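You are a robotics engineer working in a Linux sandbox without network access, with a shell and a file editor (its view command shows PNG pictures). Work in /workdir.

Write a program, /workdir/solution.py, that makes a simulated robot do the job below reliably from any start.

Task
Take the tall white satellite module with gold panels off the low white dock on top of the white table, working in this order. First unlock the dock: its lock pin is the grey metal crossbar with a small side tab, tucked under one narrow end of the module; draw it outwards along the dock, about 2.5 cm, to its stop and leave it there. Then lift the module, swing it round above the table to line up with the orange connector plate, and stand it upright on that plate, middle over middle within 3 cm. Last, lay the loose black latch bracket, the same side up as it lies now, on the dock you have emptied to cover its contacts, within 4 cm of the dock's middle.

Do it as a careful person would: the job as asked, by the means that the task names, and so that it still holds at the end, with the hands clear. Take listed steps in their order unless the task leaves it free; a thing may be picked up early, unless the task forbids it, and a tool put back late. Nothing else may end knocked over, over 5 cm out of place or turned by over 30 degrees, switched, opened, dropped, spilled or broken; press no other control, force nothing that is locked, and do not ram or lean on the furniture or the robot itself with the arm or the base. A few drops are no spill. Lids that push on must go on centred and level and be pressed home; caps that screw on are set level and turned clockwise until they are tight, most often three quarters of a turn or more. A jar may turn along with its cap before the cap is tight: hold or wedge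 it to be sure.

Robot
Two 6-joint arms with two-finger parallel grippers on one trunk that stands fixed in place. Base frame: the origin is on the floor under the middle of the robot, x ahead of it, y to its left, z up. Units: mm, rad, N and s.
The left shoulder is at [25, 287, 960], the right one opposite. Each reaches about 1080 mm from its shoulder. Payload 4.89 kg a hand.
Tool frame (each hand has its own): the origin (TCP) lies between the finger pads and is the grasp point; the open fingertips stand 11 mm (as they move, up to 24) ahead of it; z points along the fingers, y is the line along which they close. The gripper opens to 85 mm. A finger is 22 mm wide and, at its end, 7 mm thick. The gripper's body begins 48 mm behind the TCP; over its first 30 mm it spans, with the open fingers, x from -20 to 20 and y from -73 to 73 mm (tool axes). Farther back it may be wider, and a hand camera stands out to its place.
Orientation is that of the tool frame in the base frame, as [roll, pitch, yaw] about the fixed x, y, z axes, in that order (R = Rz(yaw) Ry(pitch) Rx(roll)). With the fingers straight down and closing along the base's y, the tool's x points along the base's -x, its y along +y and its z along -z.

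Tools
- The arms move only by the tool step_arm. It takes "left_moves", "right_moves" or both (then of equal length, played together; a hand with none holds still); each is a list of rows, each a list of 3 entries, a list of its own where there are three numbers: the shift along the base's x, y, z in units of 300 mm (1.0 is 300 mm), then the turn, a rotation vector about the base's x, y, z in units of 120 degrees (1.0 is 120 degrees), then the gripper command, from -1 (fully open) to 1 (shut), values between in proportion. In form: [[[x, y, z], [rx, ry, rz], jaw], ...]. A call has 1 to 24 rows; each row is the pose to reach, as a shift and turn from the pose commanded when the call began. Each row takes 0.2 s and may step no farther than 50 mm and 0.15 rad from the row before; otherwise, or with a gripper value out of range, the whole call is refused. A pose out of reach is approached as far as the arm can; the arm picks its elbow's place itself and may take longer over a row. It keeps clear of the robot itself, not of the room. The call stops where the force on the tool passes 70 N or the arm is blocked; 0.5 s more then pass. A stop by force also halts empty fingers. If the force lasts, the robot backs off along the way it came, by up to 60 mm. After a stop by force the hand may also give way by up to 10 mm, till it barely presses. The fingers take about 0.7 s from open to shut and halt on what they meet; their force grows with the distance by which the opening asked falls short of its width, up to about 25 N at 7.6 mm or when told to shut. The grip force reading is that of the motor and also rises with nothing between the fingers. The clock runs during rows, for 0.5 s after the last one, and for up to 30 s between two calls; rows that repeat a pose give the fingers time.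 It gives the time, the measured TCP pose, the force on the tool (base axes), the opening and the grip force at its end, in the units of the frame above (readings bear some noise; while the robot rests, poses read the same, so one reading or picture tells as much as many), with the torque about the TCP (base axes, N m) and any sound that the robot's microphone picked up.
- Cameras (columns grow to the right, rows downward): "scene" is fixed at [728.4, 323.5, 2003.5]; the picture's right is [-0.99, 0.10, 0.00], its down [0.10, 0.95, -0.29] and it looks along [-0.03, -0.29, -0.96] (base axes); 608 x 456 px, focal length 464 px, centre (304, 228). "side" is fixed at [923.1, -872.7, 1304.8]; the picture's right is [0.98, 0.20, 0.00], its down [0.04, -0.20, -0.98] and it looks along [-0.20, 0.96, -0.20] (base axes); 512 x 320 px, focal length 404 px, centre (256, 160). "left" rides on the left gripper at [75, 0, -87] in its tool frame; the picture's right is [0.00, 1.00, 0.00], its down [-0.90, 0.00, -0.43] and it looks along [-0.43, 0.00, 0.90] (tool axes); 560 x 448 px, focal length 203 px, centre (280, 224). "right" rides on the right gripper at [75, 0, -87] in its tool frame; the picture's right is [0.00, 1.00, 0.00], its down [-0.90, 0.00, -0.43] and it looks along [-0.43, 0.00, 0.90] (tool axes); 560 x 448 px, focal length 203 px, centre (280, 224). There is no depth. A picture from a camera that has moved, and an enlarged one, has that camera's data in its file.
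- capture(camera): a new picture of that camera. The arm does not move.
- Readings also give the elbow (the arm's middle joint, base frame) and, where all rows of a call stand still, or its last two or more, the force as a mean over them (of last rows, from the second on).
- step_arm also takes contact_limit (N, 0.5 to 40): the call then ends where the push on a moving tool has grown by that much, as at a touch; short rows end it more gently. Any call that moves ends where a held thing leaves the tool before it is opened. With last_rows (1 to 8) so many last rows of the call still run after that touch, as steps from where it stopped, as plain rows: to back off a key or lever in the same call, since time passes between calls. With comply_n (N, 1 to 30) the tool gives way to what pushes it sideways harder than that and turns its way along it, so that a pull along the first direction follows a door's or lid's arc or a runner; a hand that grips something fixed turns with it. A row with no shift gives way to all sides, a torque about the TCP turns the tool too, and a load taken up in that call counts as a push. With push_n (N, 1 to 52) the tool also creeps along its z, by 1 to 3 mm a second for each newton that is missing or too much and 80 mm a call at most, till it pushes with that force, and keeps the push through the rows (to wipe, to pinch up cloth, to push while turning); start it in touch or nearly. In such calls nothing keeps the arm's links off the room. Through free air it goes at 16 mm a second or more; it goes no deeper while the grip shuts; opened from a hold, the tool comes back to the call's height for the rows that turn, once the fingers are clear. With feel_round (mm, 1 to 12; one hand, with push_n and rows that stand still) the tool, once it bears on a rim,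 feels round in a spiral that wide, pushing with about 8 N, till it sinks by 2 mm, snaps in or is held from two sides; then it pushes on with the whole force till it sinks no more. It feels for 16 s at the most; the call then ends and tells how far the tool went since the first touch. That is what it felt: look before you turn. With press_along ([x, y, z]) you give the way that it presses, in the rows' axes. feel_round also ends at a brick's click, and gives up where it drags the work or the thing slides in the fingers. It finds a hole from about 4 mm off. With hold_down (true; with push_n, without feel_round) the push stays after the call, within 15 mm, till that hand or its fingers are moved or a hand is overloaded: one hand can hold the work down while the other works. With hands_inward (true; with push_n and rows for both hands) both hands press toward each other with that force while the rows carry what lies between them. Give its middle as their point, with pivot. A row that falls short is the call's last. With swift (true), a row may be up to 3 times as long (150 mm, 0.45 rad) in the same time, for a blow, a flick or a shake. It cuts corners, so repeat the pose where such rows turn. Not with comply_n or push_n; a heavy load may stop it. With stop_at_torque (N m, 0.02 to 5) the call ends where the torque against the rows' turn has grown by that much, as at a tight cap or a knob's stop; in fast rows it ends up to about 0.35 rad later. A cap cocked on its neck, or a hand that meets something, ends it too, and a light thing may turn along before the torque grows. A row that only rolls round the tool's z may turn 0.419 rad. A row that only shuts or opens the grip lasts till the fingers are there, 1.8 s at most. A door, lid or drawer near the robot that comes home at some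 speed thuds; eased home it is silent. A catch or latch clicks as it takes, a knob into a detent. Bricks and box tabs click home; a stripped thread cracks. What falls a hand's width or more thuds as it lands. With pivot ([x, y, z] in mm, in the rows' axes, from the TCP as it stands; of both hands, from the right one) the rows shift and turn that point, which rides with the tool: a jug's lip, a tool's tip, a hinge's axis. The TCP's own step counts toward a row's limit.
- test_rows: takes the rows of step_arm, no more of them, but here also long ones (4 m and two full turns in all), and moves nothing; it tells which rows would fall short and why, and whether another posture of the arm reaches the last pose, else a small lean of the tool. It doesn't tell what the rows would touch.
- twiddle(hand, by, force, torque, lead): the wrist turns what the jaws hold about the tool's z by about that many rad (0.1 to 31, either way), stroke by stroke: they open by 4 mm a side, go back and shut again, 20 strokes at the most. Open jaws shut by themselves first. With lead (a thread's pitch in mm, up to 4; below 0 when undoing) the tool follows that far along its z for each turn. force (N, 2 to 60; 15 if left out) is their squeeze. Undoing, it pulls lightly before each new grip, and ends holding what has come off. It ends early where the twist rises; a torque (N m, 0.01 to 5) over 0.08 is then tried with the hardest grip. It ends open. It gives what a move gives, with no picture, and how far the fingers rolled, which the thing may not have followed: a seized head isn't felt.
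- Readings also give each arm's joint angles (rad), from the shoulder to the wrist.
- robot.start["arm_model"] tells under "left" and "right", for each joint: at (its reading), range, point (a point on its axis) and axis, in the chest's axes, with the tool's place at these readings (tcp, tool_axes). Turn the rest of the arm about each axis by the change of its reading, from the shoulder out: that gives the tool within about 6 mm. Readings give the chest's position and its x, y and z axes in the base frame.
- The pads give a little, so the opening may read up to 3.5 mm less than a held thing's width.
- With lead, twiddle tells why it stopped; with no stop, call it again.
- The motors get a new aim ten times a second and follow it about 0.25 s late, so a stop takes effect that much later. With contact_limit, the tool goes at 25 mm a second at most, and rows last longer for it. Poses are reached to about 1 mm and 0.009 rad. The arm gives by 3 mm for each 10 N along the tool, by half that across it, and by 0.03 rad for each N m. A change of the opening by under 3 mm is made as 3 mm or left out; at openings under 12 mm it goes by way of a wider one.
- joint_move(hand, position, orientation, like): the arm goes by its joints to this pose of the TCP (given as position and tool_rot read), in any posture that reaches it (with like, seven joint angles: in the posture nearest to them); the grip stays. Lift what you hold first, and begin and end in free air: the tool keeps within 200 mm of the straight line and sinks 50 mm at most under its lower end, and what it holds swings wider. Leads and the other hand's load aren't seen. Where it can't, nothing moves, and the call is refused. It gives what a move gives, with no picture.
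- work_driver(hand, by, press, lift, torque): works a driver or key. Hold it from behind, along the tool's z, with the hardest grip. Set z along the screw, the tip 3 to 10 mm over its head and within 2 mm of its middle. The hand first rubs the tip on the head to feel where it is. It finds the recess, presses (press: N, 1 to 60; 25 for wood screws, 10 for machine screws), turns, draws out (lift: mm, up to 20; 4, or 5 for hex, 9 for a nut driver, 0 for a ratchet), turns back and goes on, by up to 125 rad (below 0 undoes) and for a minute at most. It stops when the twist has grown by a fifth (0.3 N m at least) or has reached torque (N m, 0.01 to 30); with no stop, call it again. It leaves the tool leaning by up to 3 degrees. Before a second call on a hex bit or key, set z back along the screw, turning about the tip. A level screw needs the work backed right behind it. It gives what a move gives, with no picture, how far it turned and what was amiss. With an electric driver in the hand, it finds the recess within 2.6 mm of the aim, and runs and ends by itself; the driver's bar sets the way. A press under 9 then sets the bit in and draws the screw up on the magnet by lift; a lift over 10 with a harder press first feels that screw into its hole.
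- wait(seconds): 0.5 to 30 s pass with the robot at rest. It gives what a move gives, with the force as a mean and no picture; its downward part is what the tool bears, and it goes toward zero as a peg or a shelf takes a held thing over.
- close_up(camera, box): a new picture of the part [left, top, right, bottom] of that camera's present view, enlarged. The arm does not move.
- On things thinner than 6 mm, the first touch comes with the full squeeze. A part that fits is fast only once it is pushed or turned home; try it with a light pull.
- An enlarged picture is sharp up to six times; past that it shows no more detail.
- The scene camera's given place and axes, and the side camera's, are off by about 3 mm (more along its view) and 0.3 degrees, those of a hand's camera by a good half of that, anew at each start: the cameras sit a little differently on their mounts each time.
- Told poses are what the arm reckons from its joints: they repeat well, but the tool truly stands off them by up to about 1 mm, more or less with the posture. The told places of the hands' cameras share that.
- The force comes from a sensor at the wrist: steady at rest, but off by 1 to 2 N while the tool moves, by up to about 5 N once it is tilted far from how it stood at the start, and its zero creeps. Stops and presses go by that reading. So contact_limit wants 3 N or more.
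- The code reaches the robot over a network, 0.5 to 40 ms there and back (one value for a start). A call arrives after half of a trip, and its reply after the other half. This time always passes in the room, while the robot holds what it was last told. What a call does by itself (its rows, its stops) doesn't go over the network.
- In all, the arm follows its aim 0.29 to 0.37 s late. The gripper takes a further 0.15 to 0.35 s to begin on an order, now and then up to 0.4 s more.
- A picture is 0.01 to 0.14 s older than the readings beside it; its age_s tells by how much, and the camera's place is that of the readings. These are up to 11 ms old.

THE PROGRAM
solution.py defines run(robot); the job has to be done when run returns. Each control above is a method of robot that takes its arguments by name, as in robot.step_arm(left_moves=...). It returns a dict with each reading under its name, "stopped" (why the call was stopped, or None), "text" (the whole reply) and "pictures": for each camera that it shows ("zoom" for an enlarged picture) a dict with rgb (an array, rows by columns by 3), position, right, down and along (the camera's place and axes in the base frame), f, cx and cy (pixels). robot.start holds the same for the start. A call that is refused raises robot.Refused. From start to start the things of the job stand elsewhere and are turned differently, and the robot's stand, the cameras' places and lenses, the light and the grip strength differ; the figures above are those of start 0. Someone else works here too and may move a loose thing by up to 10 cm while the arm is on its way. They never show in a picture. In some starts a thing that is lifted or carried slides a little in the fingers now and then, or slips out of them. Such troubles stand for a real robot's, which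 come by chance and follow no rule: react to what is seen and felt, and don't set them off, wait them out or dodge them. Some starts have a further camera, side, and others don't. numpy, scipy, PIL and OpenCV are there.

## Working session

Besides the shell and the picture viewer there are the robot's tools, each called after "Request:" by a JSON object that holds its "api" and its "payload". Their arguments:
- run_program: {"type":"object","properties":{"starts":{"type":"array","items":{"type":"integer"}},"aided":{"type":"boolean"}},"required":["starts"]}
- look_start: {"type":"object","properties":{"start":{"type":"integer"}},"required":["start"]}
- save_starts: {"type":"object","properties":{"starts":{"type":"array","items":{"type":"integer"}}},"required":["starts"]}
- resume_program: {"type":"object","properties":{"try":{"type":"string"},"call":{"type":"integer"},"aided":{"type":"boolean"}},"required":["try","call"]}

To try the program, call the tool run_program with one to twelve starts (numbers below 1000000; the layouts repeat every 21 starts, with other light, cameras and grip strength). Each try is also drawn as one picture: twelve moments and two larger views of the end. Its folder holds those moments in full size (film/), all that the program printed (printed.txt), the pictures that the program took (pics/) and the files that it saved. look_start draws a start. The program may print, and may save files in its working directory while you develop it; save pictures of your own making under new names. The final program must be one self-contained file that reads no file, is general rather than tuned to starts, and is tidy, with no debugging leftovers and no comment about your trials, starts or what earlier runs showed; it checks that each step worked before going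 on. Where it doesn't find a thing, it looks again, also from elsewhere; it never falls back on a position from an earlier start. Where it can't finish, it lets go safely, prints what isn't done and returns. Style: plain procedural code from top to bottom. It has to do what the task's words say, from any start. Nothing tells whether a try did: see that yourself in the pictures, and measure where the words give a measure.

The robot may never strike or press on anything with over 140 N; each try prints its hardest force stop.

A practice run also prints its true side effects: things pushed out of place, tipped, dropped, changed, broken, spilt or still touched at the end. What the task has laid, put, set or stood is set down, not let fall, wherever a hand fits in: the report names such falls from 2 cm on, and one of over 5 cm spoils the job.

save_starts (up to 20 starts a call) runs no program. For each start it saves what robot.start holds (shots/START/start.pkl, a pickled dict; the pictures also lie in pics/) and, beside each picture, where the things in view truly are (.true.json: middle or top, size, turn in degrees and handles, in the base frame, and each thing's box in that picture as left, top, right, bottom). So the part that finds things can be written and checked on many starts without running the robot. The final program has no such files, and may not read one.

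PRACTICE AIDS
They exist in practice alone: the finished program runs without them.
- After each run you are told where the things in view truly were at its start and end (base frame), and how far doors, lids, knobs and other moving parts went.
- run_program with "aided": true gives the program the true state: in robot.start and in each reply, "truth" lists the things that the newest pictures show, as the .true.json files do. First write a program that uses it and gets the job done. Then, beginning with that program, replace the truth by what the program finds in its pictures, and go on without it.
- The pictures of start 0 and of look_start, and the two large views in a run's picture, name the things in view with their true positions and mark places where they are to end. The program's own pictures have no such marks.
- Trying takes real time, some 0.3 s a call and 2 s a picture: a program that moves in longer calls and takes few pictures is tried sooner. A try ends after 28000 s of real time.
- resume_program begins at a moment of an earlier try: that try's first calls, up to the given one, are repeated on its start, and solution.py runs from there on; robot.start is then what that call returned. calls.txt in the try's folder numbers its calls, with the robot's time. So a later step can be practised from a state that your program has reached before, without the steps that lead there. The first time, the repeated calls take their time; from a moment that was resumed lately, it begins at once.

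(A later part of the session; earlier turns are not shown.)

```bash
cd /workdir && cat mk.sh && sh mk.sh && wc -l solution.py src/*.py && cat src/a_motion.py
```

```text
cat src/a_motion.py src/b_vision.py src/c_find.py src/d_plan.py src/e_task.py src/z_log.py $@ > solution.py; python3 -c "import ast;ast.parse(open('solution.py').read())"
  1215 solution.py
   357 src/a_motion.py
   190 src/b_vision.py
    89 src/c_find.py
   185 src/d_plan.py
   370 src/e_task.py
     3 src/x_dock.py
    18 src/x_drop.py
    50 src/x_grip.py
     3 src/x_n.py
     8 src/x_r.py
    24 src/x_views.py
    24 src/z_log.py
  2536 total
"""Unlock the dock, stand the module on the orange plate, lay the bracket on the dock.

Units are mm, degrees and N. A pose is a 4 x 4 matrix in the base frame. A thing's own frame has
its origin in the middle of its underside, x along its length and z up. The module's x points to
the lock pin's end, and the long hinge bar by which it is carried is on its -y side.
"""
from itertools import product
from types import SimpleNamespace

import cv2
import numpy as np
from scipy import ndimage
from scipy.spatial.transform import Rotation

X, Y, Z = np.eye(3)
HANDS = ('left', 'right')
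OTHER = {'left': 'right', 'right': 'left'}


class Trouble(Exception):
    """A step did not work."""


# ---------------------------------------------------------------- poses

def shift(x=0.0, y=0.0, z=0.0):
    pose = np.eye(4)
    pose[:3, 3] = x, y, z
    return pose


def turn(axis, degrees):
    pose = np.eye(4)
    pose[:3, :3] = Rotation.from_rotvec(axis * np.radians(degrees)).as_matrix()
    return pose


def level(x, y, z, yaw):
    return shift(x, y, z) @ turn(Z, yaw)


def pointing(place, z, x):
    """The pose at this place whose z axis is z and whose x axis is nearest to x."""
    z = unit(z)
    x = unit(x - z * (z @ x))
    pose = shift(*place)
    pose[:3, :3] = np.column_stack([x, np.cross(z, x), z])
    return pose


def unit(v):
    return v / np.linalg.norm(v, axis=-1, keepdims=True)


def dot(a, b):
    return np.sum(a * b, axis=-1)


def inverse(pose):
    return np.linalg.inv(pose)


def apply(pose, points):
    return np.asarray(points, float) @ np.swapaxes(pose[..., :3, :3], -1, -2) + pose[..., None, :3, 3]


def spot(pose, x=0.0, y=0.0, z=0.0):
    return pose[..., :3, :] @ np.array([x, y, z, 1.0])


def yaw_of(pose):
    return np.degrees(np.arctan2(pose[1, 0], pose[0, 0]))


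def tilt_of(pose):
    return np.degrees(np.arccos(np.clip(pose[2, 2], -1, 1)))


def wrap(degrees):
    return (degrees + 180) % 360 - 180


def gap(a, b):
    """Shift and rotation vector (rad) that lead from pose a to pose b."""
    return b[:3, 3] - a[:3, 3], Rotation.from_matrix(b[:3, :3] @ a[:3, :3].T).as_rotvec()


def blend(a, b, part):
    move, spin = gap(a, b)
    pose = shift(*(a[:3, 3] + part * move))
    pose[:3, :3] = Rotation.from_rotvec(part * spin).as_matrix() @ a[:3, :3]
    return pose


# ---------------------------------------------------------------- the arms

ARM_BASE = np.array([60.0, -420.0, 960.0])      # the right arm's; the left arm is its mirror image
MIRROR = {'left': np.array([1, -1, 1]), 'right': np.array([1, 1, 1])}
UPPER_ARM, FOREARM, SIDE_STEP, WRIST, HAND = 425.0, 392.0, 134.0, 100.0, 242.0
JOINT_RANGE = np.array([[-2.8, 2.8], [-1.5, 1.85], [0.22, 2.7], [-1.05, 4.6], [0.3, 2.84], [-2.98, 2.98]])

# Balls that wrap an arm: upper arm, forearm, wrist, then the hand (place in the tool frame, radius).
HAND_BALLS = np.array([[0, 0, -170, 46], [0, 0, -115, 44], [75, 0, -87, 30], [-55, 0, -100, 24],
                       [0, 38, -62, 34], [0, -38, -62, 34], [0, 50, -25, 22], [0, -50, -25, 22],
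                       [0, 44, 5, 15], [0, -44, 5, 15], [0, 0, 10, 16]], float)
RADII = np.concatenate([[58] * 5, [62, 46, 44, 44, 44, 48], [50, 50], HAND_BALLS[:, 3]])
LINKS, FINGERS = 13, 7                          # how many balls wrap the links and the fingers


def joints(hand, poses):
    """Joint angles (rad) for tool poses, elbow up; nan where the arm cannot take the pose."""
    place, x, z = (poses[..., :3, k] * MIRROR[hand] for k in (3, 0, 2))
    wrist = place - HAND * z - ARM_BASE
    with np.errstate(invalid='ignore', divide='ignore'):
        q1 = np.arctan2(wrist[..., 1], wrist[..., 0]) - np.arcsin(SIDE_STEP / np.hypot(wrist[..., 0], wrist[..., 1]))
        out = np.stack([np.cos(q1), np.sin(q1), 0 * q1], -1)
        side = np.cross(Z, out)
        link = unit(np.cross(z, side))
        far, high = dot(wrist - WRIST * link, out), (wrist - WRIST * link)[..., 2]
        q3 = np.arccos((far ** 2 + high ** 2 - UPPER_ARM ** 2 - FOREARM ** 2) / (2 * UPPER_ARM * FOREARM))
        q2 = np.arctan2(far, high) - np.arctan2(FOREARM * np.sin(q3), UPPER_ARM + FOREARM * np.cos(q3))
        q4 = (q2 + q3 - np.arctan2(-link[..., 2], dot(link, out)) + 1.3) % (2 * np.pi) - 1.3
        q = np.stack([q1, q2, q3, q4, np.arccos(dot(z, side)), np.arctan2(dot(np.cross(x, link), z), -dot(link, x))], -1)
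        fine = np.all((q > JOINT_RANGE[:, 0]) & (q < JOINT_RANGE[:, 1]), -1)
    return np.where(fine[..., None], q, np.nan)


def reaches(hand, poses):
    return np.isfinite(joints(hand, poses)[..., 0])


def posture(hand, q):
    """Tool poses, and the middles of the balls that wrap the arm, for joint angles."""
    q1, q2, q3, q4, q5, q6 = np.moveaxis(np.asarray(q)[..., None], -2, 0)
    out = np.cos(q1) * X + np.sin(q1) * Y
    side = np.cross(Z, out)
    elbow = ARM_BASE + UPPER_ARM * (np.sin(q2) * out + np.cos(q2) * Z)
    end = elbow + FOREARM * (np.sin(q2 + q3) * out + np.cos(q2 + q3) * Z)
    link = np.cos(q2 + q3 - q4) * out - np.sin(q2 + q3 - q4) * Z
    wrist = end + SIDE_STEP * side + WRIST * link
    z = np.cos(q5) * side + np.sin(q5) * np.cross(side, link)
    x = np.cross(link, z) * np.sin(q6) - link * np.cos(q6)
    balls = [ARM_BASE + (elbow - ARM_BASE) * k + 138 * side for k in np.linspace(0.2, 1, 5)]
    balls += [elbow + (end - elbow) * k + 7 * side for k in np.linspace(0, 1, 6)]
    balls += [end + SIDE_STEP * side, wrist]
    place, x, z = (wrist + HAND * z) * MIRROR[hand], x * MIRROR[hand], z * MIRROR[hand]
    poses = np.zeros(place.shape[:-1] + (4, 4))
    poses[..., :3, :] = np.stack([x, np.cross(z, x), z, place], -1)
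    poses[..., 3, 3] = 1
    return poses, np.concatenate([np.stack(balls, -2) * MIRROR[hand], apply(poses, HAND_BALLS[:, :3])], -2)


def tool(job, hand):
    pose = shift(*job.reading[hand + '_position'])
    pose[:3, :3] = Rotation.from_euler('xyz', job.reading[hand + '_tool_rot']).as_matrix()
    return pose


def angles(job, hand):
    return np.delete(job.reading[hand + '_joint angles'], 2)


def opening(job, hand):
    return job.reading[hand + '_opening']


def force(job, hand):
    return np.array(job.reading[hand + '_contact_force'])


def torque(job, hand):
    """The torque on the tool (N mm), in its own axes."""
    return 1000 * np.array(job.reading[hand + '_torque']) @ tool(job, hand)[:3, :3]


# ---------------------------------------------------------------- keeping clear

TABLE = 920.0
SIZE = {'module': (252, 112, 250), 'dock': (280, 128, 74), 'plate': (208, 133, 45), 'bracket': (148, 111, 21)}
BOXES = {**{name: [size] for name, size in SIZE.items()}, 'module': [(252, 112, 205), (214, 104, 233), (158, 112, 250)]}
CHEST = (shift(20, 0, 0), (300, 1100, 900))
ARM_GAP = 60.0                                  # the robot does not let its arms come nearer than this


def box_distance(points, pose, size):
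    beyond = np.abs(apply(inverse(pose), points) - [0, 0, size[2] / 2]) - np.array(size) / 2
    return np.linalg.norm(np.maximum(beyond, 0), axis=-1) + np.minimum(beyond.max(-1), 0)


def room(job, hand, q, working=False, skip=(), others=None):
    """Clearance of the arm at joint angles q, with the other arm as it is or in each of the postures
    given. At work, the fingers may touch and the hand may go low."""
    balls = posture(hand, q)[1]
    clear = box_distance(balls, *CHEST)
    for other in posture(OTHER[hand], [angles(job, OTHER[hand])] if others is None else others)[1]:
        clear = np.minimum(clear, (np.linalg.norm(balls[..., None, :] - other, axis=-1) - RADII).min(-1) - ARM_GAP)
    own = np.linalg.norm(balls[..., LINKS + 1:, None, :] - balls[..., None, :11, :], axis=-1) - RADII[:11]
    clear[..., LINKS + 1:] = np.minimum(clear[..., LINKS + 1:], own.min(-1))
    clear[..., 2:] = np.minimum(clear[..., 2:], balls[..., 2:, 2] - TABLE - (0 if working else 45))
    for name, pose in job.things.items():
        for size in BOXES[name] * (name not in skip):
            clear = np.minimum(clear, box_distance(balls, pose, size))
    clear = (clear - RADII)[..., :-FINGERS if working else None]
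    return np.nan_to_num(clear.min(-1), nan=-1e3)


def joint_line(a, b):
    count = 2 + int(np.abs(b - a) @ [30, 28, 20, 12, 9, 7] * 0.6)
    return np.linspace(a, b, count)


def route(job, hand, goal):
    """Joint angles along a free way to the goal's joint angles, by a point in between if need be."""
    start = angles(job, hand)
    need = min(25, *(room(job, hand, np.array([start, goal])) - 3))
    spread = np.random.default_rng(0).normal(size=(600, 6)) * [0.45, 0.4, 0.4, 0.5, 0.4, 0.4]
    share = np.linspace(0, 1, 5)[np.arange(600) % 5, None]
    vias = np.clip(start + share * (goal - start) + spread * np.linspace(0, 1.5, 600)[:, None], *JOINT_RANGE.T)
    vias = vias[room(job, hand, vias) > need]
    length = np.linalg.norm(vias - start, axis=1) + np.linalg.norm(vias - goal, axis=1)
    for via in [start, *vias[np.argsort(length)]]:
        way = np.vstack([joint_line(start, via), joint_line(via, goal)])
        if room(job, hand, way).min() > need:
            return way
    return None


# ---------------------------------------------------------------- moving

def send(job, hand, poses, **options):
    """One step_arm call through these tool poses. False if it was stopped."""
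    here = tool(job, hand)
    steps = [gap(here, pose) for pose in poses]
    jaw = float(np.clip(1 - job.jaw[hand] / 42.5, -1, 1))
    rows = [[(move / 300).tolist(), (spin / np.radians(120)).tolist(), jaw] for move, spin in steps]
    job.reading = job.robot.step_arm(**{hand + '_moves': rows}, **options)
    return not job.reading['stopped']


def follow(job, hand, way, pace=42.0, **options):
    """Moves the tool along a list of poses by at most pace mm a row. False if it was stopped."""
    way = [tool(job, hand), *way]
    spans = [max(np.linalg.norm(move), 320 * np.linalg.norm(spin), 1e-6) for move, spin in map(gap, way, way[1:])]
    marks = np.concatenate([[0], np.cumsum(spans)])
    calls = int(marks[-1] // (20 * pace)) + 1
    for begin in np.arange(calls) * marks[-1] / calls:
        count = int(marks[-1] / calls // pace) + 1
        strides = np.ones(1) if count == 1 else np.concatenate([[0.5], np.ones(count - 1), [0.5]])
        stops = np.interp(begin + np.cumsum(strides) / strides.sum() * marks[-1] / calls, marks, np.arange(len(way)))
        index = np.minimum(stops.astype(int), len(way) - 2)
        poses = [blend(way[k], way[k + 1], stop - k) for k, stop in zip(index, stops)]
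        if not send(job, hand, poses, **options) or np.linalg.norm(gap(tool(job, hand), poses[-1])[0]) > 15:
            return False
    return True


def set_jaw(job, hand, width):
    job.jaw[hand] = width
    send(job, hand, [tool(job, hand)])


def parked(hand):
    return pointing(np.array([290.0, -500, 1270]) * MIRROR[hand], -Z, -X)


def travel(job, hand, goal):
    """Takes the empty hand to a tool pose by a free way."""
    q = joints(hand, goal)
    if np.abs(q - angles(job, hand)).max() < 0.005:
        return
    way = route(job, hand, q)
    if way is None and not np.allclose(goal, parked(hand)):
        park(job, OTHER[hand])
        park(job, hand)
        way = route(job, hand, q)
    if way is None or not follow(job, hand, posture(hand, way)[0]):
        raise Trouble(f'the {hand} arm found no free way')


def park(job, hand):
    if hand != job.holder:
        travel(job, hand, parked(hand))


# ---------------------------------------------------------------- pictures

def camera_pose(picture):
    return pointing(picture['position'], np.array(picture['along'], float), np.array(picture['right'], float))


def project(picture, points):
    seen = apply(inverse(picture['pose']), points)
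    return picture['f'] * seen[..., :2] / np.maximum(seen[..., 2:], 1) + [picture['cx'] - 0.5, picture['cy'] - 0.5]


def lens(job, camera):
    """The camera's data as it stands now."""
    first = job.lenses[camera]
    return dict(first, pose=tool(job, camera) @ first['pose']) if camera in HANDS else first


def snap(job, camera, points=None):
    """A new picture, enlarged on these points if they are given."""
    view = lens(job, camera)
    full = np.array([view['cx'], view['cy']]) * 2
    if points is None:
        picture = job.robot.capture(camera=camera)['pictures'][camera]
    else:
        pixels = project(view, points)
        size = full * np.clip(np.max(np.ptp(pixels, axis=0) / full), 1 / 6, 1)
        corner = np.clip((pixels.min(0) + pixels.max(0) - size) / 2, 0, full - size)
        box = [int(side) for side in (*corner, *(corner + size))]
        picture = job.robot.close_up(camera=camera, box=box)['pictures']['zoom']
    return dict(picture, pose=camera_pose(picture), camera=camera)


def corners(pose, size, margin=0.0):
    signs = np.array(list(product((-1, 1), repeat=3)))
    return apply(pose, signs * (np.array(size) / 2 + margin) + [0, 0, size[2] / 2])


def viewpoint(job, hand, target, towards, distance, hidden_by=(), others=()):
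    """Takes the hand's camera to where it sees the target from about this direction and distance,
    clear of the postures that the other arm is going to take. False if there is no such place."""
    if hand == job.holder:
        return False
    mount = job.lenses[hand]['pose'][:3, 3]
    bearing, rise = np.degrees(np.arctan2(towards[1], towards[0])), np.degrees(np.arcsin(unit(towards)[2]))
    poses, costs = [], []
    for swing, lift, far, roll in product(range(-90, 91, 10), (-20, -10, 0, 10, 20), (1, 1.25, 1.6), (0, 90, 180, 270)):
        frame = shift(*target) @ turn(Z, bearing + swing) @ turn(Y, -90 - np.clip(rise + lift, 5, 88))
        poses.append(frame @ shift(0, 0, -far * distance) @ turn(Z, roll) @ shift(*-mount))
        costs.append(abs(swing) + 1.5 * abs(lift) + 60 * (far - 1))
    poses = np.array(poses)
    q = joints(hand, poses)
    sight = np.linspace(spot(poses, *mount), target, 14, axis=1)[:, :-2]
    others = np.array([angles(job, OTHER[hand]), *others])
    free = (np.linalg.norm(sight[:, :, None] - posture(OTHER[hand], others[0])[1], axis=-1) - RADII).min((1, 2)) > 40
    for name in hidden_by:
        if name in job.things:
            free &= box_distance(sight, job.things[name], SIZE[name]).min(1) > 40
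    costs = costs + 4 * np.abs(q - angles(job, hand)).sum(1)
    usable = np.flatnonzero(free & (room(job, hand, q, others=others) > 30))
    for k in usable[np.argsort(costs[usable])][:8]:
        if route(job, hand, q[k]) is not None:
            travel(job, hand, poses[k])
            return True
    return False


def begin(robot):
    job = SimpleNamespace(robot=robot, reading=robot.start, things={}, lenses={}, jaw=dict.fromkeys(HANDS, 85.0), holder=None)
    for camera in ('scene', *HANDS):
        picture = robot.start['pictures'][camera]
        carrier = tool(job, camera) if camera in HANDS else np.eye(4)
        job.lenses[camera] = dict(picture, pose=inverse(carrier) @ camera_pose(picture))
    return job
```

```bash
cd /workdir && cat src/b_vision.py src/c_find.py
```

```text
# ---------------------------------------------------------------- what the things look like

GOLD, ORANGE, DARK, PALE = range(4)


def colour_maps(picture):
    """How gold, orange, dark and pale (not gold) each pixel is; edges are steps of 0.1 to 0.4."""
    if 'maps' not in picture:
        red, green, blue = np.moveaxis(cv2.GaussianBlur(picture['rgb'].astype(np.float32), (0, 0), 0.8), -1, 0)
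        orange = (red - green) / (red + green + 20)
        gold = (green - blue) / (green + blue + 20) - 1.5 * np.maximum(orange - 0.1, 0)
        picture['maps'] = np.array([gold, orange, -0.25 * np.log(np.maximum(red, np.maximum(green, blue)) + 10), -gold])
    return picture['maps']


def mirrored(points):
    return [(side * x, y) for x, y in points for side in (1, -1)]


def slab(points, *heights):
    return np.array([(x, y, z) for x, y in points for z in heights], float)


def barrel(begin, end, y, z, radius):
    around = np.linspace(0, 2 * np.pi, 20, endpoint=False)
    return np.array([(x, y + radius * np.cos(a), z + radius * np.sin(a)) for x in (begin, end) for a in around])


def module_shape():
    """Convex parts as (colour, corners, the way it faces). Parts of no colour only hide others."""
    middle = shift(0, 0, 125.2)
    panel = slab(mirrored([(83.7, 35.4), (83.7, -35.4), (60.2, -45.3), (65.4, 45.1)]), 105.7)
    hinges = [barrel(-54, 54, -45.5, 115, 10), barrel(54, 78, 45.5, 115, 10), barrel(-78, -54, 45.5, 115, 10)]
    parts = [(PALE, np.array([(0, -11, 231), (-9.5, -36, 231), (9.5, -36, 231), (0, -36, 246)]), Z)]
    for face in (np.eye(4), turn(Y, -90), turn(Z, 180) @ turn(Y, -90)):
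        parts += [(GOLD, apply(middle @ face, panel), face[:3, 2])]
        parts += [(None, apply(middle @ face, hinge), face[:3, 2]) for hinge in hinges]
    for (x, z), side in product([(80, 88), (86, -79.7), (-80, -87.3), (-86, 80.2)], (1, -1)):
        square = [(x + a, 50.2 * side, z + b) for a, b in product((-5.8, 5.8), repeat=2)]
        parts += [(DARK, apply(middle, square), side * Y)]
    return parts


def plate_shape():
    bend = [(96.3 + 7 * np.cos(a), side * (46.6 + 7 * np.sin(a))) for a in np.radians([0, 30, 60, 90]) for side in (1, -1)]
    hinges = [barrel(*row, 34.5, 10.1) for row in [(-51.7, 51.7, 56), (52, 101.4, -56), (-101.4, -52, -56)]]
    return [(ORANGE, part, None) for part in [slab(mirrored(bend), 2.1, 25.9), *hinges]]


def bracket_shape():
    half = slab([(0, 32.9), (65.7, 37.1), (73.6, 15), (73.6, -15), (65.7, -35.8), (0, -33.6)], 0.5, 7.4)
    hinges = [barrel(44.3, 65.7, 46, 10.9, 8.9), barrel(25.4, 46.6, -46, 10.9, 8.9)]
    return [(DARK, part * [side, 1, 1], None) for part in [half, *hinges] for side in (1, -1)]


SHAPES = {'module': module_shape(), 'plate': plate_shape(), 'bracket': bracket_shape()}


# ---------------------------------------------------------------- finding things

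def outline(picture, name, pose):
    """Points on the thing's visible edges (own frame), their outward normals in the picture, their colours."""
    height, width = picture['rgb'].shape[:2]
    eye = spot(inverse(pose) @ picture['pose'])
    covered = np.zeros((height, width), np.uint8)
    rows = []
    for colour, points, facing in SHAPES[name]:
        if facing is not None and unit(eye - points.mean(0)) @ facing < 0.2:
            continue
        pixels = project(picture, apply(pose, points))
        ring = cv2.convexHull(pixels.astype(np.float32), returnPoints=False)[:, 0]
        if facing is None or colour is None:
            cv2.fillConvexPoly(covered, np.round(np.clip(pixels[ring], -1e4, 1e4) * 8).astype(np.int32), 1, shift=3)
        for a, b in zip(ring, np.roll(ring, -1)):
            along = pixels[b] - pixels[a]
            count = int(np.linalg.norm(points[b] - points[a]) / 4 + 0.3)
            if colour is not None and count and np.linalg.norm(along) > 4:
                normal = unit(np.array([along[1], -along[0]]))
                rows += [(*(points[a] + k * (points[b] - points[a])), *normal, colour) for k in (np.arange(count) + 0.5) / count]
    rows = np.array(rows).reshape(-1, 6)
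    outside = np.round(project(picture, apply(pose, rows[:, :3])) + 3 * rows[:, 3:5]).astype(int)
    shown = np.all((outside > 3) & (outside < [width - 4, height - 4]), 1)
    shown[shown] = covered[outside[shown, 1], outside[shown, 0]] == 0
    return rows[shown, :3], rows[shown, 3:5], rows[shown, 5]


def contrast(picture, pixels, normals, colours, reach):
    """By how much each edge's colour is stronger just inside than just outside."""
    def sample(at):
        where = [np.broadcast_to(colours, at.shape[:-1]), at[..., 1], at[..., 0]]
        return ndimage.map_coordinates(colour_maps(picture), where, order=1, mode='nearest')
    return sample(pixels - reach * normals) - sample(pixels + reach * normals)


def scale(picture, pose):
    """Pixels to the millimetre at this place."""
    return picture['f'] / max(spot(inverse(picture['pose']) @ pose)[2], 50)


def best_of(picture, name, poses, span):
    """Of these poses, each moved across the view by up to span, the one whose edges fit best."""
    steps = np.array(list(product(np.arange(-span, span + 1, 3.0), repeat=2)))
    best = (-np.inf, poses[0])
    for pose in poses:
        points, normals, colours = outline(picture, name, pose)
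        if len(points) > 10:
            moves = steps @ picture['pose'][:3, :2].T
            pixels = project(picture, apply(pose, points) + moves[:, None])
            scores = np.minimum(contrast(picture, pixels, normals, colours, max(2.5 * scale(picture, pose), 1.5)), 0.15).mean(1)
            best = max(best, (scores.max(), shift(*moves[scores.argmax()]) @ pose), key=lambda entry: entry[0])
    return best[1]


def edges(picture, name, pose, span):
    """The outline's points, normals, the pixels where an edge lies within span (mm), and whether it does."""
    points, normals, colours = outline(picture, name, pose)
    pixels = project(picture, apply(pose, points))
    offsets = np.linspace(-1, 1, 41) * max(span * scale(picture, pose), 2.5)
    steps = contrast(picture, pixels + offsets[:, None, None] * normals, normals, colours, 1.5)
    peak = steps.argmax(0)
    found = (steps.max(0) > 0.035) & (peak > 0) & (peak < 40)
    return points, normals, pixels + offsets[peak, None] * normals, found


def fit(picture, name, pose, upright=True):
    """Refines a pose on the picture's edges. Gives it with the share of the outline that was found there."""
    slack = np.array([50, 50, 3, 0.005, 0.005, 0.3] if upright else [50, 50, 50, 0.3, 0.3, 0.3])
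    centre = spot(pose, 0, 0, SIZE[name][2] / 2)
    change = np.zeros(6)

    def moved(by):
        spun = np.eye(4)
        spun[:3, :3] = Rotation.from_rotvec(by[3:]).as_matrix()
        return shift(*(centre + by[:3])) @ spun @ shift(*-centre) @ pose

    for span in (8, 5, 4, 3, 2, 2):
        points, normals, seen, found = edges(picture, name, moved(change), span)
        if found.sum() < 12:
            return pose, 0.0

        def misses(by):
            return dot(project(picture, apply(moved(by), points)) - seen, normals)

        for _ in range(3):
            miss = misses(change)
            slope = np.array([misses(change + 1e-3 * step) - miss for step in np.eye(6)]).T / 1e-3
            weight = found / (1 + (miss / max(0.25 * span * scale(picture, pose), 0.7)) ** 2) ** 2
            change -= np.linalg.solve(slope.T * weight @ slope + np.diag(slack ** -2), slope.T * weight @ miss + change / slack ** 2)
    return moved(change), float(np.mean(found & (np.abs(misses(change)) < max(0.8 * scale(picture, pose), 1.0))))


GRID = 4.0
GRID_POINTS = np.stack(np.meshgrid(np.arange(250, 1350, GRID), np.arange(-950, 1000, GRID)), -1)


def from_above(picture, image, height):
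    """The image laid out on the level plane at this height."""
    pixels = project(picture, np.dstack([GRID_POINTS, np.full(GRID_POINTS.shape[:2], height)])).astype(np.float32)
    return cv2.remap(image, pixels[..., 0], pixels[..., 1], cv2.INTER_LINEAR)


def table_colour(picture):
    pixels = picture['rgb'].reshape(-1, 3)[::7].astype(np.float32)
    light = pixels.min(1)
    return np.median(pixels[light >= np.percentile(light, 60)], axis=0)


def candidates(picture, name, foot):
    """The likeliest places of the thing, standing at this height, in a whole picture."""
    seen = SHAPES[name][1:2] if name == 'module' else SHAPES[name]
    colour, parts = seen[0][0], [points for _, points, _ in seen]
    white = colour_maps({'rgb': np.tile(table_colour(picture), (3, 3, 1))})[colour, 1, 1]
    low, high = {GOLD: (0.07, 0.16), ORANGE: (0.10, 0.20), DARK: (0.22, 0.34)}[colour]
    strength = np.clip((colour_maps(picture)[colour] - white - low) / (high - low), 0, 1)
    strength = from_above(picture, strength, foot + parts[0][:, 2].max())
    yaws = np.arange(0, 360, 7.5)
    scores = []
    for yaw in yaws:
        inside = np.zeros((75, 75), np.uint8)
        for points in parts:
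            ring = cv2.convexHull(np.round((apply(turn(Z, yaw), points)[:, :2] / GRID + 37) * 8).astype(np.int32))
            cv2.fillConvexPoly(inside, ring, 1, shift=3)
        around = cv2.dilate(inside, np.ones((9, 9), np.uint8)) - inside
        scores.append(cv2.filter2D(strength, -1, inside / inside.sum() - around / around.sum(), borderType=cv2.BORDER_CONSTANT))
    top, yaw = np.max(scores, 0), yaws[np.argmax(scores, 0)]
    peaks = np.argwhere((top == ndimage.maximum_filter(top, 25)) & (top > 0.3))
    peaks = sorted(map(tuple, peaks), key=lambda peak: -top[peak])[:3]
    return [level(*GRID_POINTS[peak], foot, yaw[peak]) for peak in peaks]


# The heights at which each thing may stand: on the dock, the table or the plate.
STANDS = {'module': (975, TABLE, TABLE + 27, TABLE + 44), 'plate': (TABLE,), 'bracket': (TABLE, TABLE + 73)}


def nearest_stand(name, z):
    return min(STANDS[name], key=lambda height: abs(height - z))


def standing(name, pose):
    """The pose made exactly level at one of the thing's heights, if it is nearly so."""
    height = nearest_stand(name, pose[2, 3])
    if tilt_of(pose) > 1.5 or abs(height - pose[2, 3]) > 8:
        return pose
    return level(*spot(pose, 0, 0, 15)[:2], height, yaw_of(pose))


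def level_fit(picture, name, guess):
    """The best fit of the thing standing level near a guess, either way round."""
    fits = []
    for half_turn in (0, 180):
        poses = [guess @ turn(Z, half_turn + twist) for twist in (-4, 0, 4)]
        fits.append(fit(picture, name, best_of(picture, name, poses, 15)))
    return max(fits, key=lambda entry: entry[1])


def askew_fit(picture, name, guess):
    """The best fit of the thing near a guess if it has been dropped and one of its sides is propped up."""
    eye, half = picture['pose'][:3, 3], SIZE[name][2] / 2
    ray = spot(guess, 0, 0, half) - eye
    foot = nearest_stand(name, corners(guess, SIZE[name])[:, 2].min())
    fits = []
    for half_turn, way in product((0, 180), range(0, 360, 90)):
        poses = []
        for tilt, aside, twist in product((8, 16, 24, 32, 40), (-30, 0, 30), (-8, 0, 8)):
            pose = turn(Z, yaw_of(guess) + half_turn + twist) @ turn(turn(Z, way + aside)[:3, 0], tilt) @ shift(0, 0, -half)
            height = foot - corners(pose, SIZE[name], -3)[:, 2].min()
            poses.append(shift(*eye + ray * (height - eye[2]) / ray[2]) @ pose)
        fits.append(fit(picture, name, best_of(picture, name, poses, 15), upright=False))
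    return max(fits, key=lambda entry: entry[1])


def whole_views(job):
    """Whole pictures of the table: the scene camera's, then the hands' from several places."""
    for hand in HANDS:
        park(job, hand)
    yield snap(job, 'scene')
    for y in (-200, 200, -550, 550):
        hand = 'left' if y > 0 else 'right'
        if viewpoint(job, hand, np.array([780.0, y, TABLE]), np.array([-0.5, 0, 1]), 620):
            yield snap(job, hand)
            park(job, hand)


def locate(job, name):
    """Searches the table for the thing, enlarging each likely place."""
    for picture in whole_views(job):
        looks = []
        for foot in STANDS[name]:
            for guess in candidates(picture, name, foot):
                close = snap(job, picture['camera'], corners(guess, SIZE[name], 25))
                looks.append((close, guess))
                pose, share = level_fit(close, name, guess)
                log(job, 'locate', name, picture['camera'], pose, share)
                if share > 0.6:
                    job.things[name] = level(*pose[:2, 3], foot, yaw_of(pose))
                    return
        fits = [askew_fit(close, name, guess) for close, guess in looks if name != 'plate']
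        for pose, share in sorted(fits, key=lambda entry: -entry[1]):
            log(job, 'locate askew', name, picture['camera'], pose, share)
            if share > 0.5:
                job.things[name] = pose
                return
    raise Trouble(f'the {name} was not found')


def clutter(job):
    """Where the scene camera sees something other than bare table, on the grid."""
    picture = snap(job, 'scene')
    colours = (cv2.GaussianBlur(picture['rgb'].astype(np.float32), (0, 0), 1) + 5) / (table_colour(picture) + 5)
    bare = (colours.max(-1) > 0.5) & (colours.max(-1) < 1.35 * colours.min(-1))
    job.clutter = ndimage.binary_opening(from_above(picture, bare.astype(np.float32), TABLE + 15) < 0.5, iterations=2)


def cluttered(job, points):
    cells = np.round((points[..., :2] - GRID_POINTS[0, 0]) / GRID).astype(int)
    rows, columns = job.clutter.shape
    return job.clutter[np.clip(cells[..., 1], 0, rows - 1), np.clip(cells[..., 0], 0, columns - 1)]
```

```bash
cd /workdir && cat src/d_plan.py
```

```text
# ---------------------------------------------------------------- planning a transfer

BAR = np.array([0, -45.5, 240.0])       # the middle of the module's top hinge bar
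BAR_WIDTH, BRACKET_WIDTH = 19.0, 68.5
MODULE_WEIGHT = 14.0
STAND_OFF = 65.0
FOOTPRINT = {'module': (-150, 150, -150, 80), 'bracket': (-95, 95, -75, 75)}    # as carried, with a margin
BERTH = {'module': (-116, 116, -130, 68), 'bracket': (-88, 88, -70, 70)}        # as set down and lifted
FEET = {'module': [(66, -60), (90, 60)], 'bracket': [(74, -55), (74, 55)]}
SAG = {'module': 27.0, 'bracket': 0.0}              # how much lower than level a carried thing may hang
TABLE_TOP = np.array([[-650, 300], [-320, 100]])    # the part near the robot, in the frame of the dock fixed on it
STOP_COST = 25.0

# Places as (pose, cost). The module's seats on the plate: in the first, the hinge barrels of the two
# mesh; in the second, half a turn round, the module stands on the plate's barrels.
SEATS = [(shift(1.0, 11.0, 27), 0), (level(0, -1, 44, 180), 45)]

# The bracket's beds on the dock. Lying along the dock it covers the contacts and is borne by them and
# by the dock's barrels. The beds off the middle are for an arm that cannot reach farther.
BEDS = [(level(x, y, 73, half_turn + twist), cost + half_turn / -30 + twist ** 2 / 30)
        for x, y, cost in ((0, 0, 6), (-15, -15, 26), (15, -15, 26)) for half_turn in (0, 180) for twist in range(-40, 41, 10)]


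def about(point, axis, degrees):
    return shift(*point) @ turn(axis, degrees) @ shift(*-np.array(point, float))


def camera_sides(lean):
    """A leaning hand must have its camera on top."""
    return (1, -1) if abs(lean) <= 20 else (np.sign(lean),)


def module_grips(squeeze):
    """Ways to take the bar: slanted, so that the outer finger hooks under it, and leaning along it.
    The bar lies off the module's middle, so a weak or much slanted grip lets the module swing."""
    grips = []
    for slant, lean in product(range(10, 41, 5), range(-60, 61, 10)):
        a, b = np.radians([slant, lean])
        inward = Y * np.sin(a) - Z * np.cos(a)
        z = inward * np.cos(b) + X * np.sin(b)
        tip = BAR + inward * (9 + 0.25 * slant - 11 * abs(np.sin(b))) + X * 11 * np.sin(2 * b)
        swing = np.clip(16 + 0.5 * (slant - 15) - (squeeze - 21), 4, 23) if slant <= 35 else 25
        landing = spot(about((0, 42, 0), X, -swing), *BAR) - BAR + 27 * Z
        cost = swing + (slant - 18) ** 2 / 25 + lean ** 2 / 100 + max(abs(lean) - slant - 15, 0)
        for side in camera_sides(lean):
            pose = pointing(tip - 24 * z, z, side * X)
            back = pose @ shift(0, 0, -STAND_OFF)
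            grips.append(SimpleNamespace(
                pose=pose, cost=cost, inward=inward, width=BAR_WIDTH * (np.cos(a) + np.sin(a)), label=(slant, lean),
                take=[back, pose, shift(0, 0, 30) @ pose, shift(0, -20, 52) @ pose],
                put=[back, pose, shift(*landing) @ pose, shift(0, 0, 52) @ pose]))
    return grips


def bracket_grips():
    """Ways to take the bracket across its waist, leaning along its length."""
    grips = []
    for lean in range(-55, 56, 5):
        b = np.radians(lean)
        z = X * np.sin(b) - Z * np.cos(b)
        tip = np.array([0.22 * lean, 0, 2 + 11 * abs(np.sin(b))])
        for side in camera_sides(lean):
            pose = pointing(tip - 17 * z, z, side * X)
            grips.append(SimpleNamespace(
                pose=pose, cost=lean ** 2 / 80, label=lean,
                take=[shift(0, 0, 85) @ pose, pose], put=[shift(0, 0, 45) @ pose, pose]))
    return grips


def arm_room(job, hand, poses, skip=()):
    """The working arm's clearance at these tool poses, with the other arm parked."""
    return room(job, hand, joints(hand, poses), True, skip, [joints(OTHER[hand], parked(OTHER[hand]))])


def tightness(job, name, hand, grips, stand, stage):
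    """For each grip, a cost for how tight it is to take or put the thing there; inf if the arm cannot."""
    scene = SimpleNamespace(things=dict(job.things, **{name: stand}))
    clear = arm_room(scene, hand, stand @ np.array([getattr(grip, stage) for grip in grips]), ['bracket']).min(1)
    return np.where(clear > 0, 3 * np.maximum(10 - clear, 0), np.inf)


def lifted(name, stand):
    upright = level(*stand[:3, 3] + 2.5 * tilt_of(stand) * Z, yaw_of(stand))
    return upright @ (shift(0, -20, 52) if name == 'module' else shift(0, 0, 30))


def hovering(name, stand):
    return stand @ shift(0, 0, 52 if name == 'module' else 14)


def patch(x0, x1, y0, y1):
    return slab(product(np.linspace(x0, x1, 13), np.linspace(y0, y1, 11)), 0)


def carry_way(job, name, hand, grip, start, end):
    """Tool poses that take the lifted thing from above start to above end, low but over all that is
    in the way. None if there is no such way."""
    start, end = lifted(name, start), hovering(name, end)
    spin = wrap(yaw_of(end) - yaw_of(start))
    part = np.linspace(0, 1, 41)
    line = np.linspace(start[:3, 3], end[:3, 3], len(part))
    homeward = unit((ARM_BASE * MIRROR[hand] - line[20]) * [1, 1, 0])
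    for swing, bend, haste in product((spin, spin - 360 * np.sign(spin)), (0, 40, 80, 140, -80, 200), (1, 0.6, 1.7)):
        places = line + bend * np.sin(np.pi * part)[:, None] * homeward
        poses = np.array([level(*place[:2], 0, yaw_of(start) + swing * k ** haste) for place, k in zip(places, part)])
        under = apply(poses, patch(*FOOTPRINT[name]))
        tops = TABLE + 45.0 * (cluttered(job, under).any(1) | (name == 'module'))
        for other, pose in job.things.items():
            if other != name:
                over = (box_distance(under + pose[2, 3] * Z, pose, SIZE[other]) < 1).any(1)
                tops = np.maximum(tops, over * (pose[2, 3] + SIZE[other][2]))
        travelled = np.linalg.norm(end[:3, 3] - start[:3, 3]) + 2 * abs(swing) + abs(bend)
        needs = np.concatenate([[start[2, 3]], tops[1:-1] + SAG[name] + 8, [end[2, 3]]])
        poses[:, 2, 3] = (needs - 0.5 * travelled * np.abs(part - part[:, None])).max(1)
        poses[[0, -1]] = start, end
        way = poses @ grip.pose
        smooth = np.abs(np.diff(joints(hand, way), axis=0)).max() < 0.5
        if tops.max() < TABLE + 100 and smooth and arm_room(job, hand, way, [name]).min() > 0:
            return way
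    return None


def workable(job, name, hand, grip, start, end):
    cost = tightness(job, name, hand, [grip], start, 'take') + tightness(job, name, hand, [grip], end, 'put')
    return np.isfinite(cost[0]) and carry_way(job, name, hand, grip, start, end) is not None


def resting_places(job, name):
    """Bare spots on the table top at which the thing could be set down and taken up again."""
    places = product(np.arange(*TABLE_TOP[0], 15), np.arange(*TABLE_TOP[1], 15), range(0, 360, 15))
    stands = np.array([level(x, y, 0, yaw) for x, y, yaw in places])
    under = apply(stands, slab(mirrored(FEET[name]), 0))[..., :2]
    stands = job.things['dock'] @ stands[np.all((under > TABLE_TOP[:, 0]) & (under < TABLE_TOP[:, 1]), (1, 2))]
    stands = stands[~cluttered(job, apply(stands, patch(-85, 85, -60, 60))).any(1)]
    for other, pose in job.things.items():
        margin = 30 if other == 'dock' else 3
        if other != name:
            stands = stands[box_distance(apply(stands, patch(*BERTH[name])), pose, SIZE[other]).min(1) > margin]
    return stands


def best_grips(grips, costs, hand, stands, stage):
    """For each stand, the cheapest of the grips that is within reach there, and its cost."""
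    best, price = np.zeros(len(stands), int), np.full(len(stands), np.inf)
    for k in np.argsort(costs)[:np.isfinite(costs).sum()]:
        wanting = np.flatnonzero(np.isinf(price))
        served = wanting[reaches(hand, stands[wanting, None] @ np.array(getattr(grips[k], stage))).all(1)]
        best[served], price[served] = k, costs[k]
    return best, price


def plan(job, name, goals, held=None):
    """The hand, the grip and the stand for the next carry: to one of the goals (pose, cost) or to a stop
    on the table, from which another grip reaches one. The last value is the goal's number, or None.
    A thing that is held (hand, grip) already may also go to a stop that leads nowhere."""
    start, grips = job.things[name], job.grips[name]
    own = np.array([grip.cost for grip in grips])
    takes, puts, options = {}, {}, []
    for hand in HANDS:
        allowed = [held is None or hand == held[0] and grip is held[1] for grip in grips]
        takes[hand] = np.where(allowed, own + tightness(job, name, hand, grips, start, 'take'), np.inf)
        puts[hand] = np.array([own + cost + tightness(job, name, hand, grips, end, 'put') for end, cost in goals])
        direct = takes[hand] + puts[hand] - own
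        for goal, k in np.argwhere(np.isfinite(direct)):
            options.append((direct[goal, k], goal, [(hand, grips[k], start, goals[goal][0])]))
    stops = resting_places(job, name)
    away = np.linalg.norm(stops[:, :3, 3] - start[:3, 3], axis=1)
    onward = {hand: best_grips(grips, puts[hand].min(0), hand, stops, 'take') for hand in HANDS}
    for hand, second in product(HANDS, HANDS):
        for stop, far, k, there, later, on in zip(stops, away, *best_grips(grips, takes[hand], hand, stops, 'put'), *onward[second]):
            legs = [(hand, grips[k], start, stop)]
            if np.isfinite(there + on):
                end = goals[puts[second][:, later].argmin()][0]
                detour = far + np.linalg.norm(stop[:3, 3] - end[:3, 3])
                options.append((STOP_COST + there + on + detour / 100, None, legs + [(second, grips[later], stop, end)]))
            elif np.isfinite(there) and held:
                options.append((1000 + far, None, legs))
    for cost, goal, legs in sorted(options, key=lambda option: option[0])[:400]:
        if all(workable(job, name, *leg) for leg in legs):
            job.note = (cost, [(leg[0][0], leg[1].label) for leg in legs])
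            hand, grip, _, end = legs[0]
            return hand, grip, end, goal
    raise Trouble(f'no arm can move the {name} where it has to go')
```

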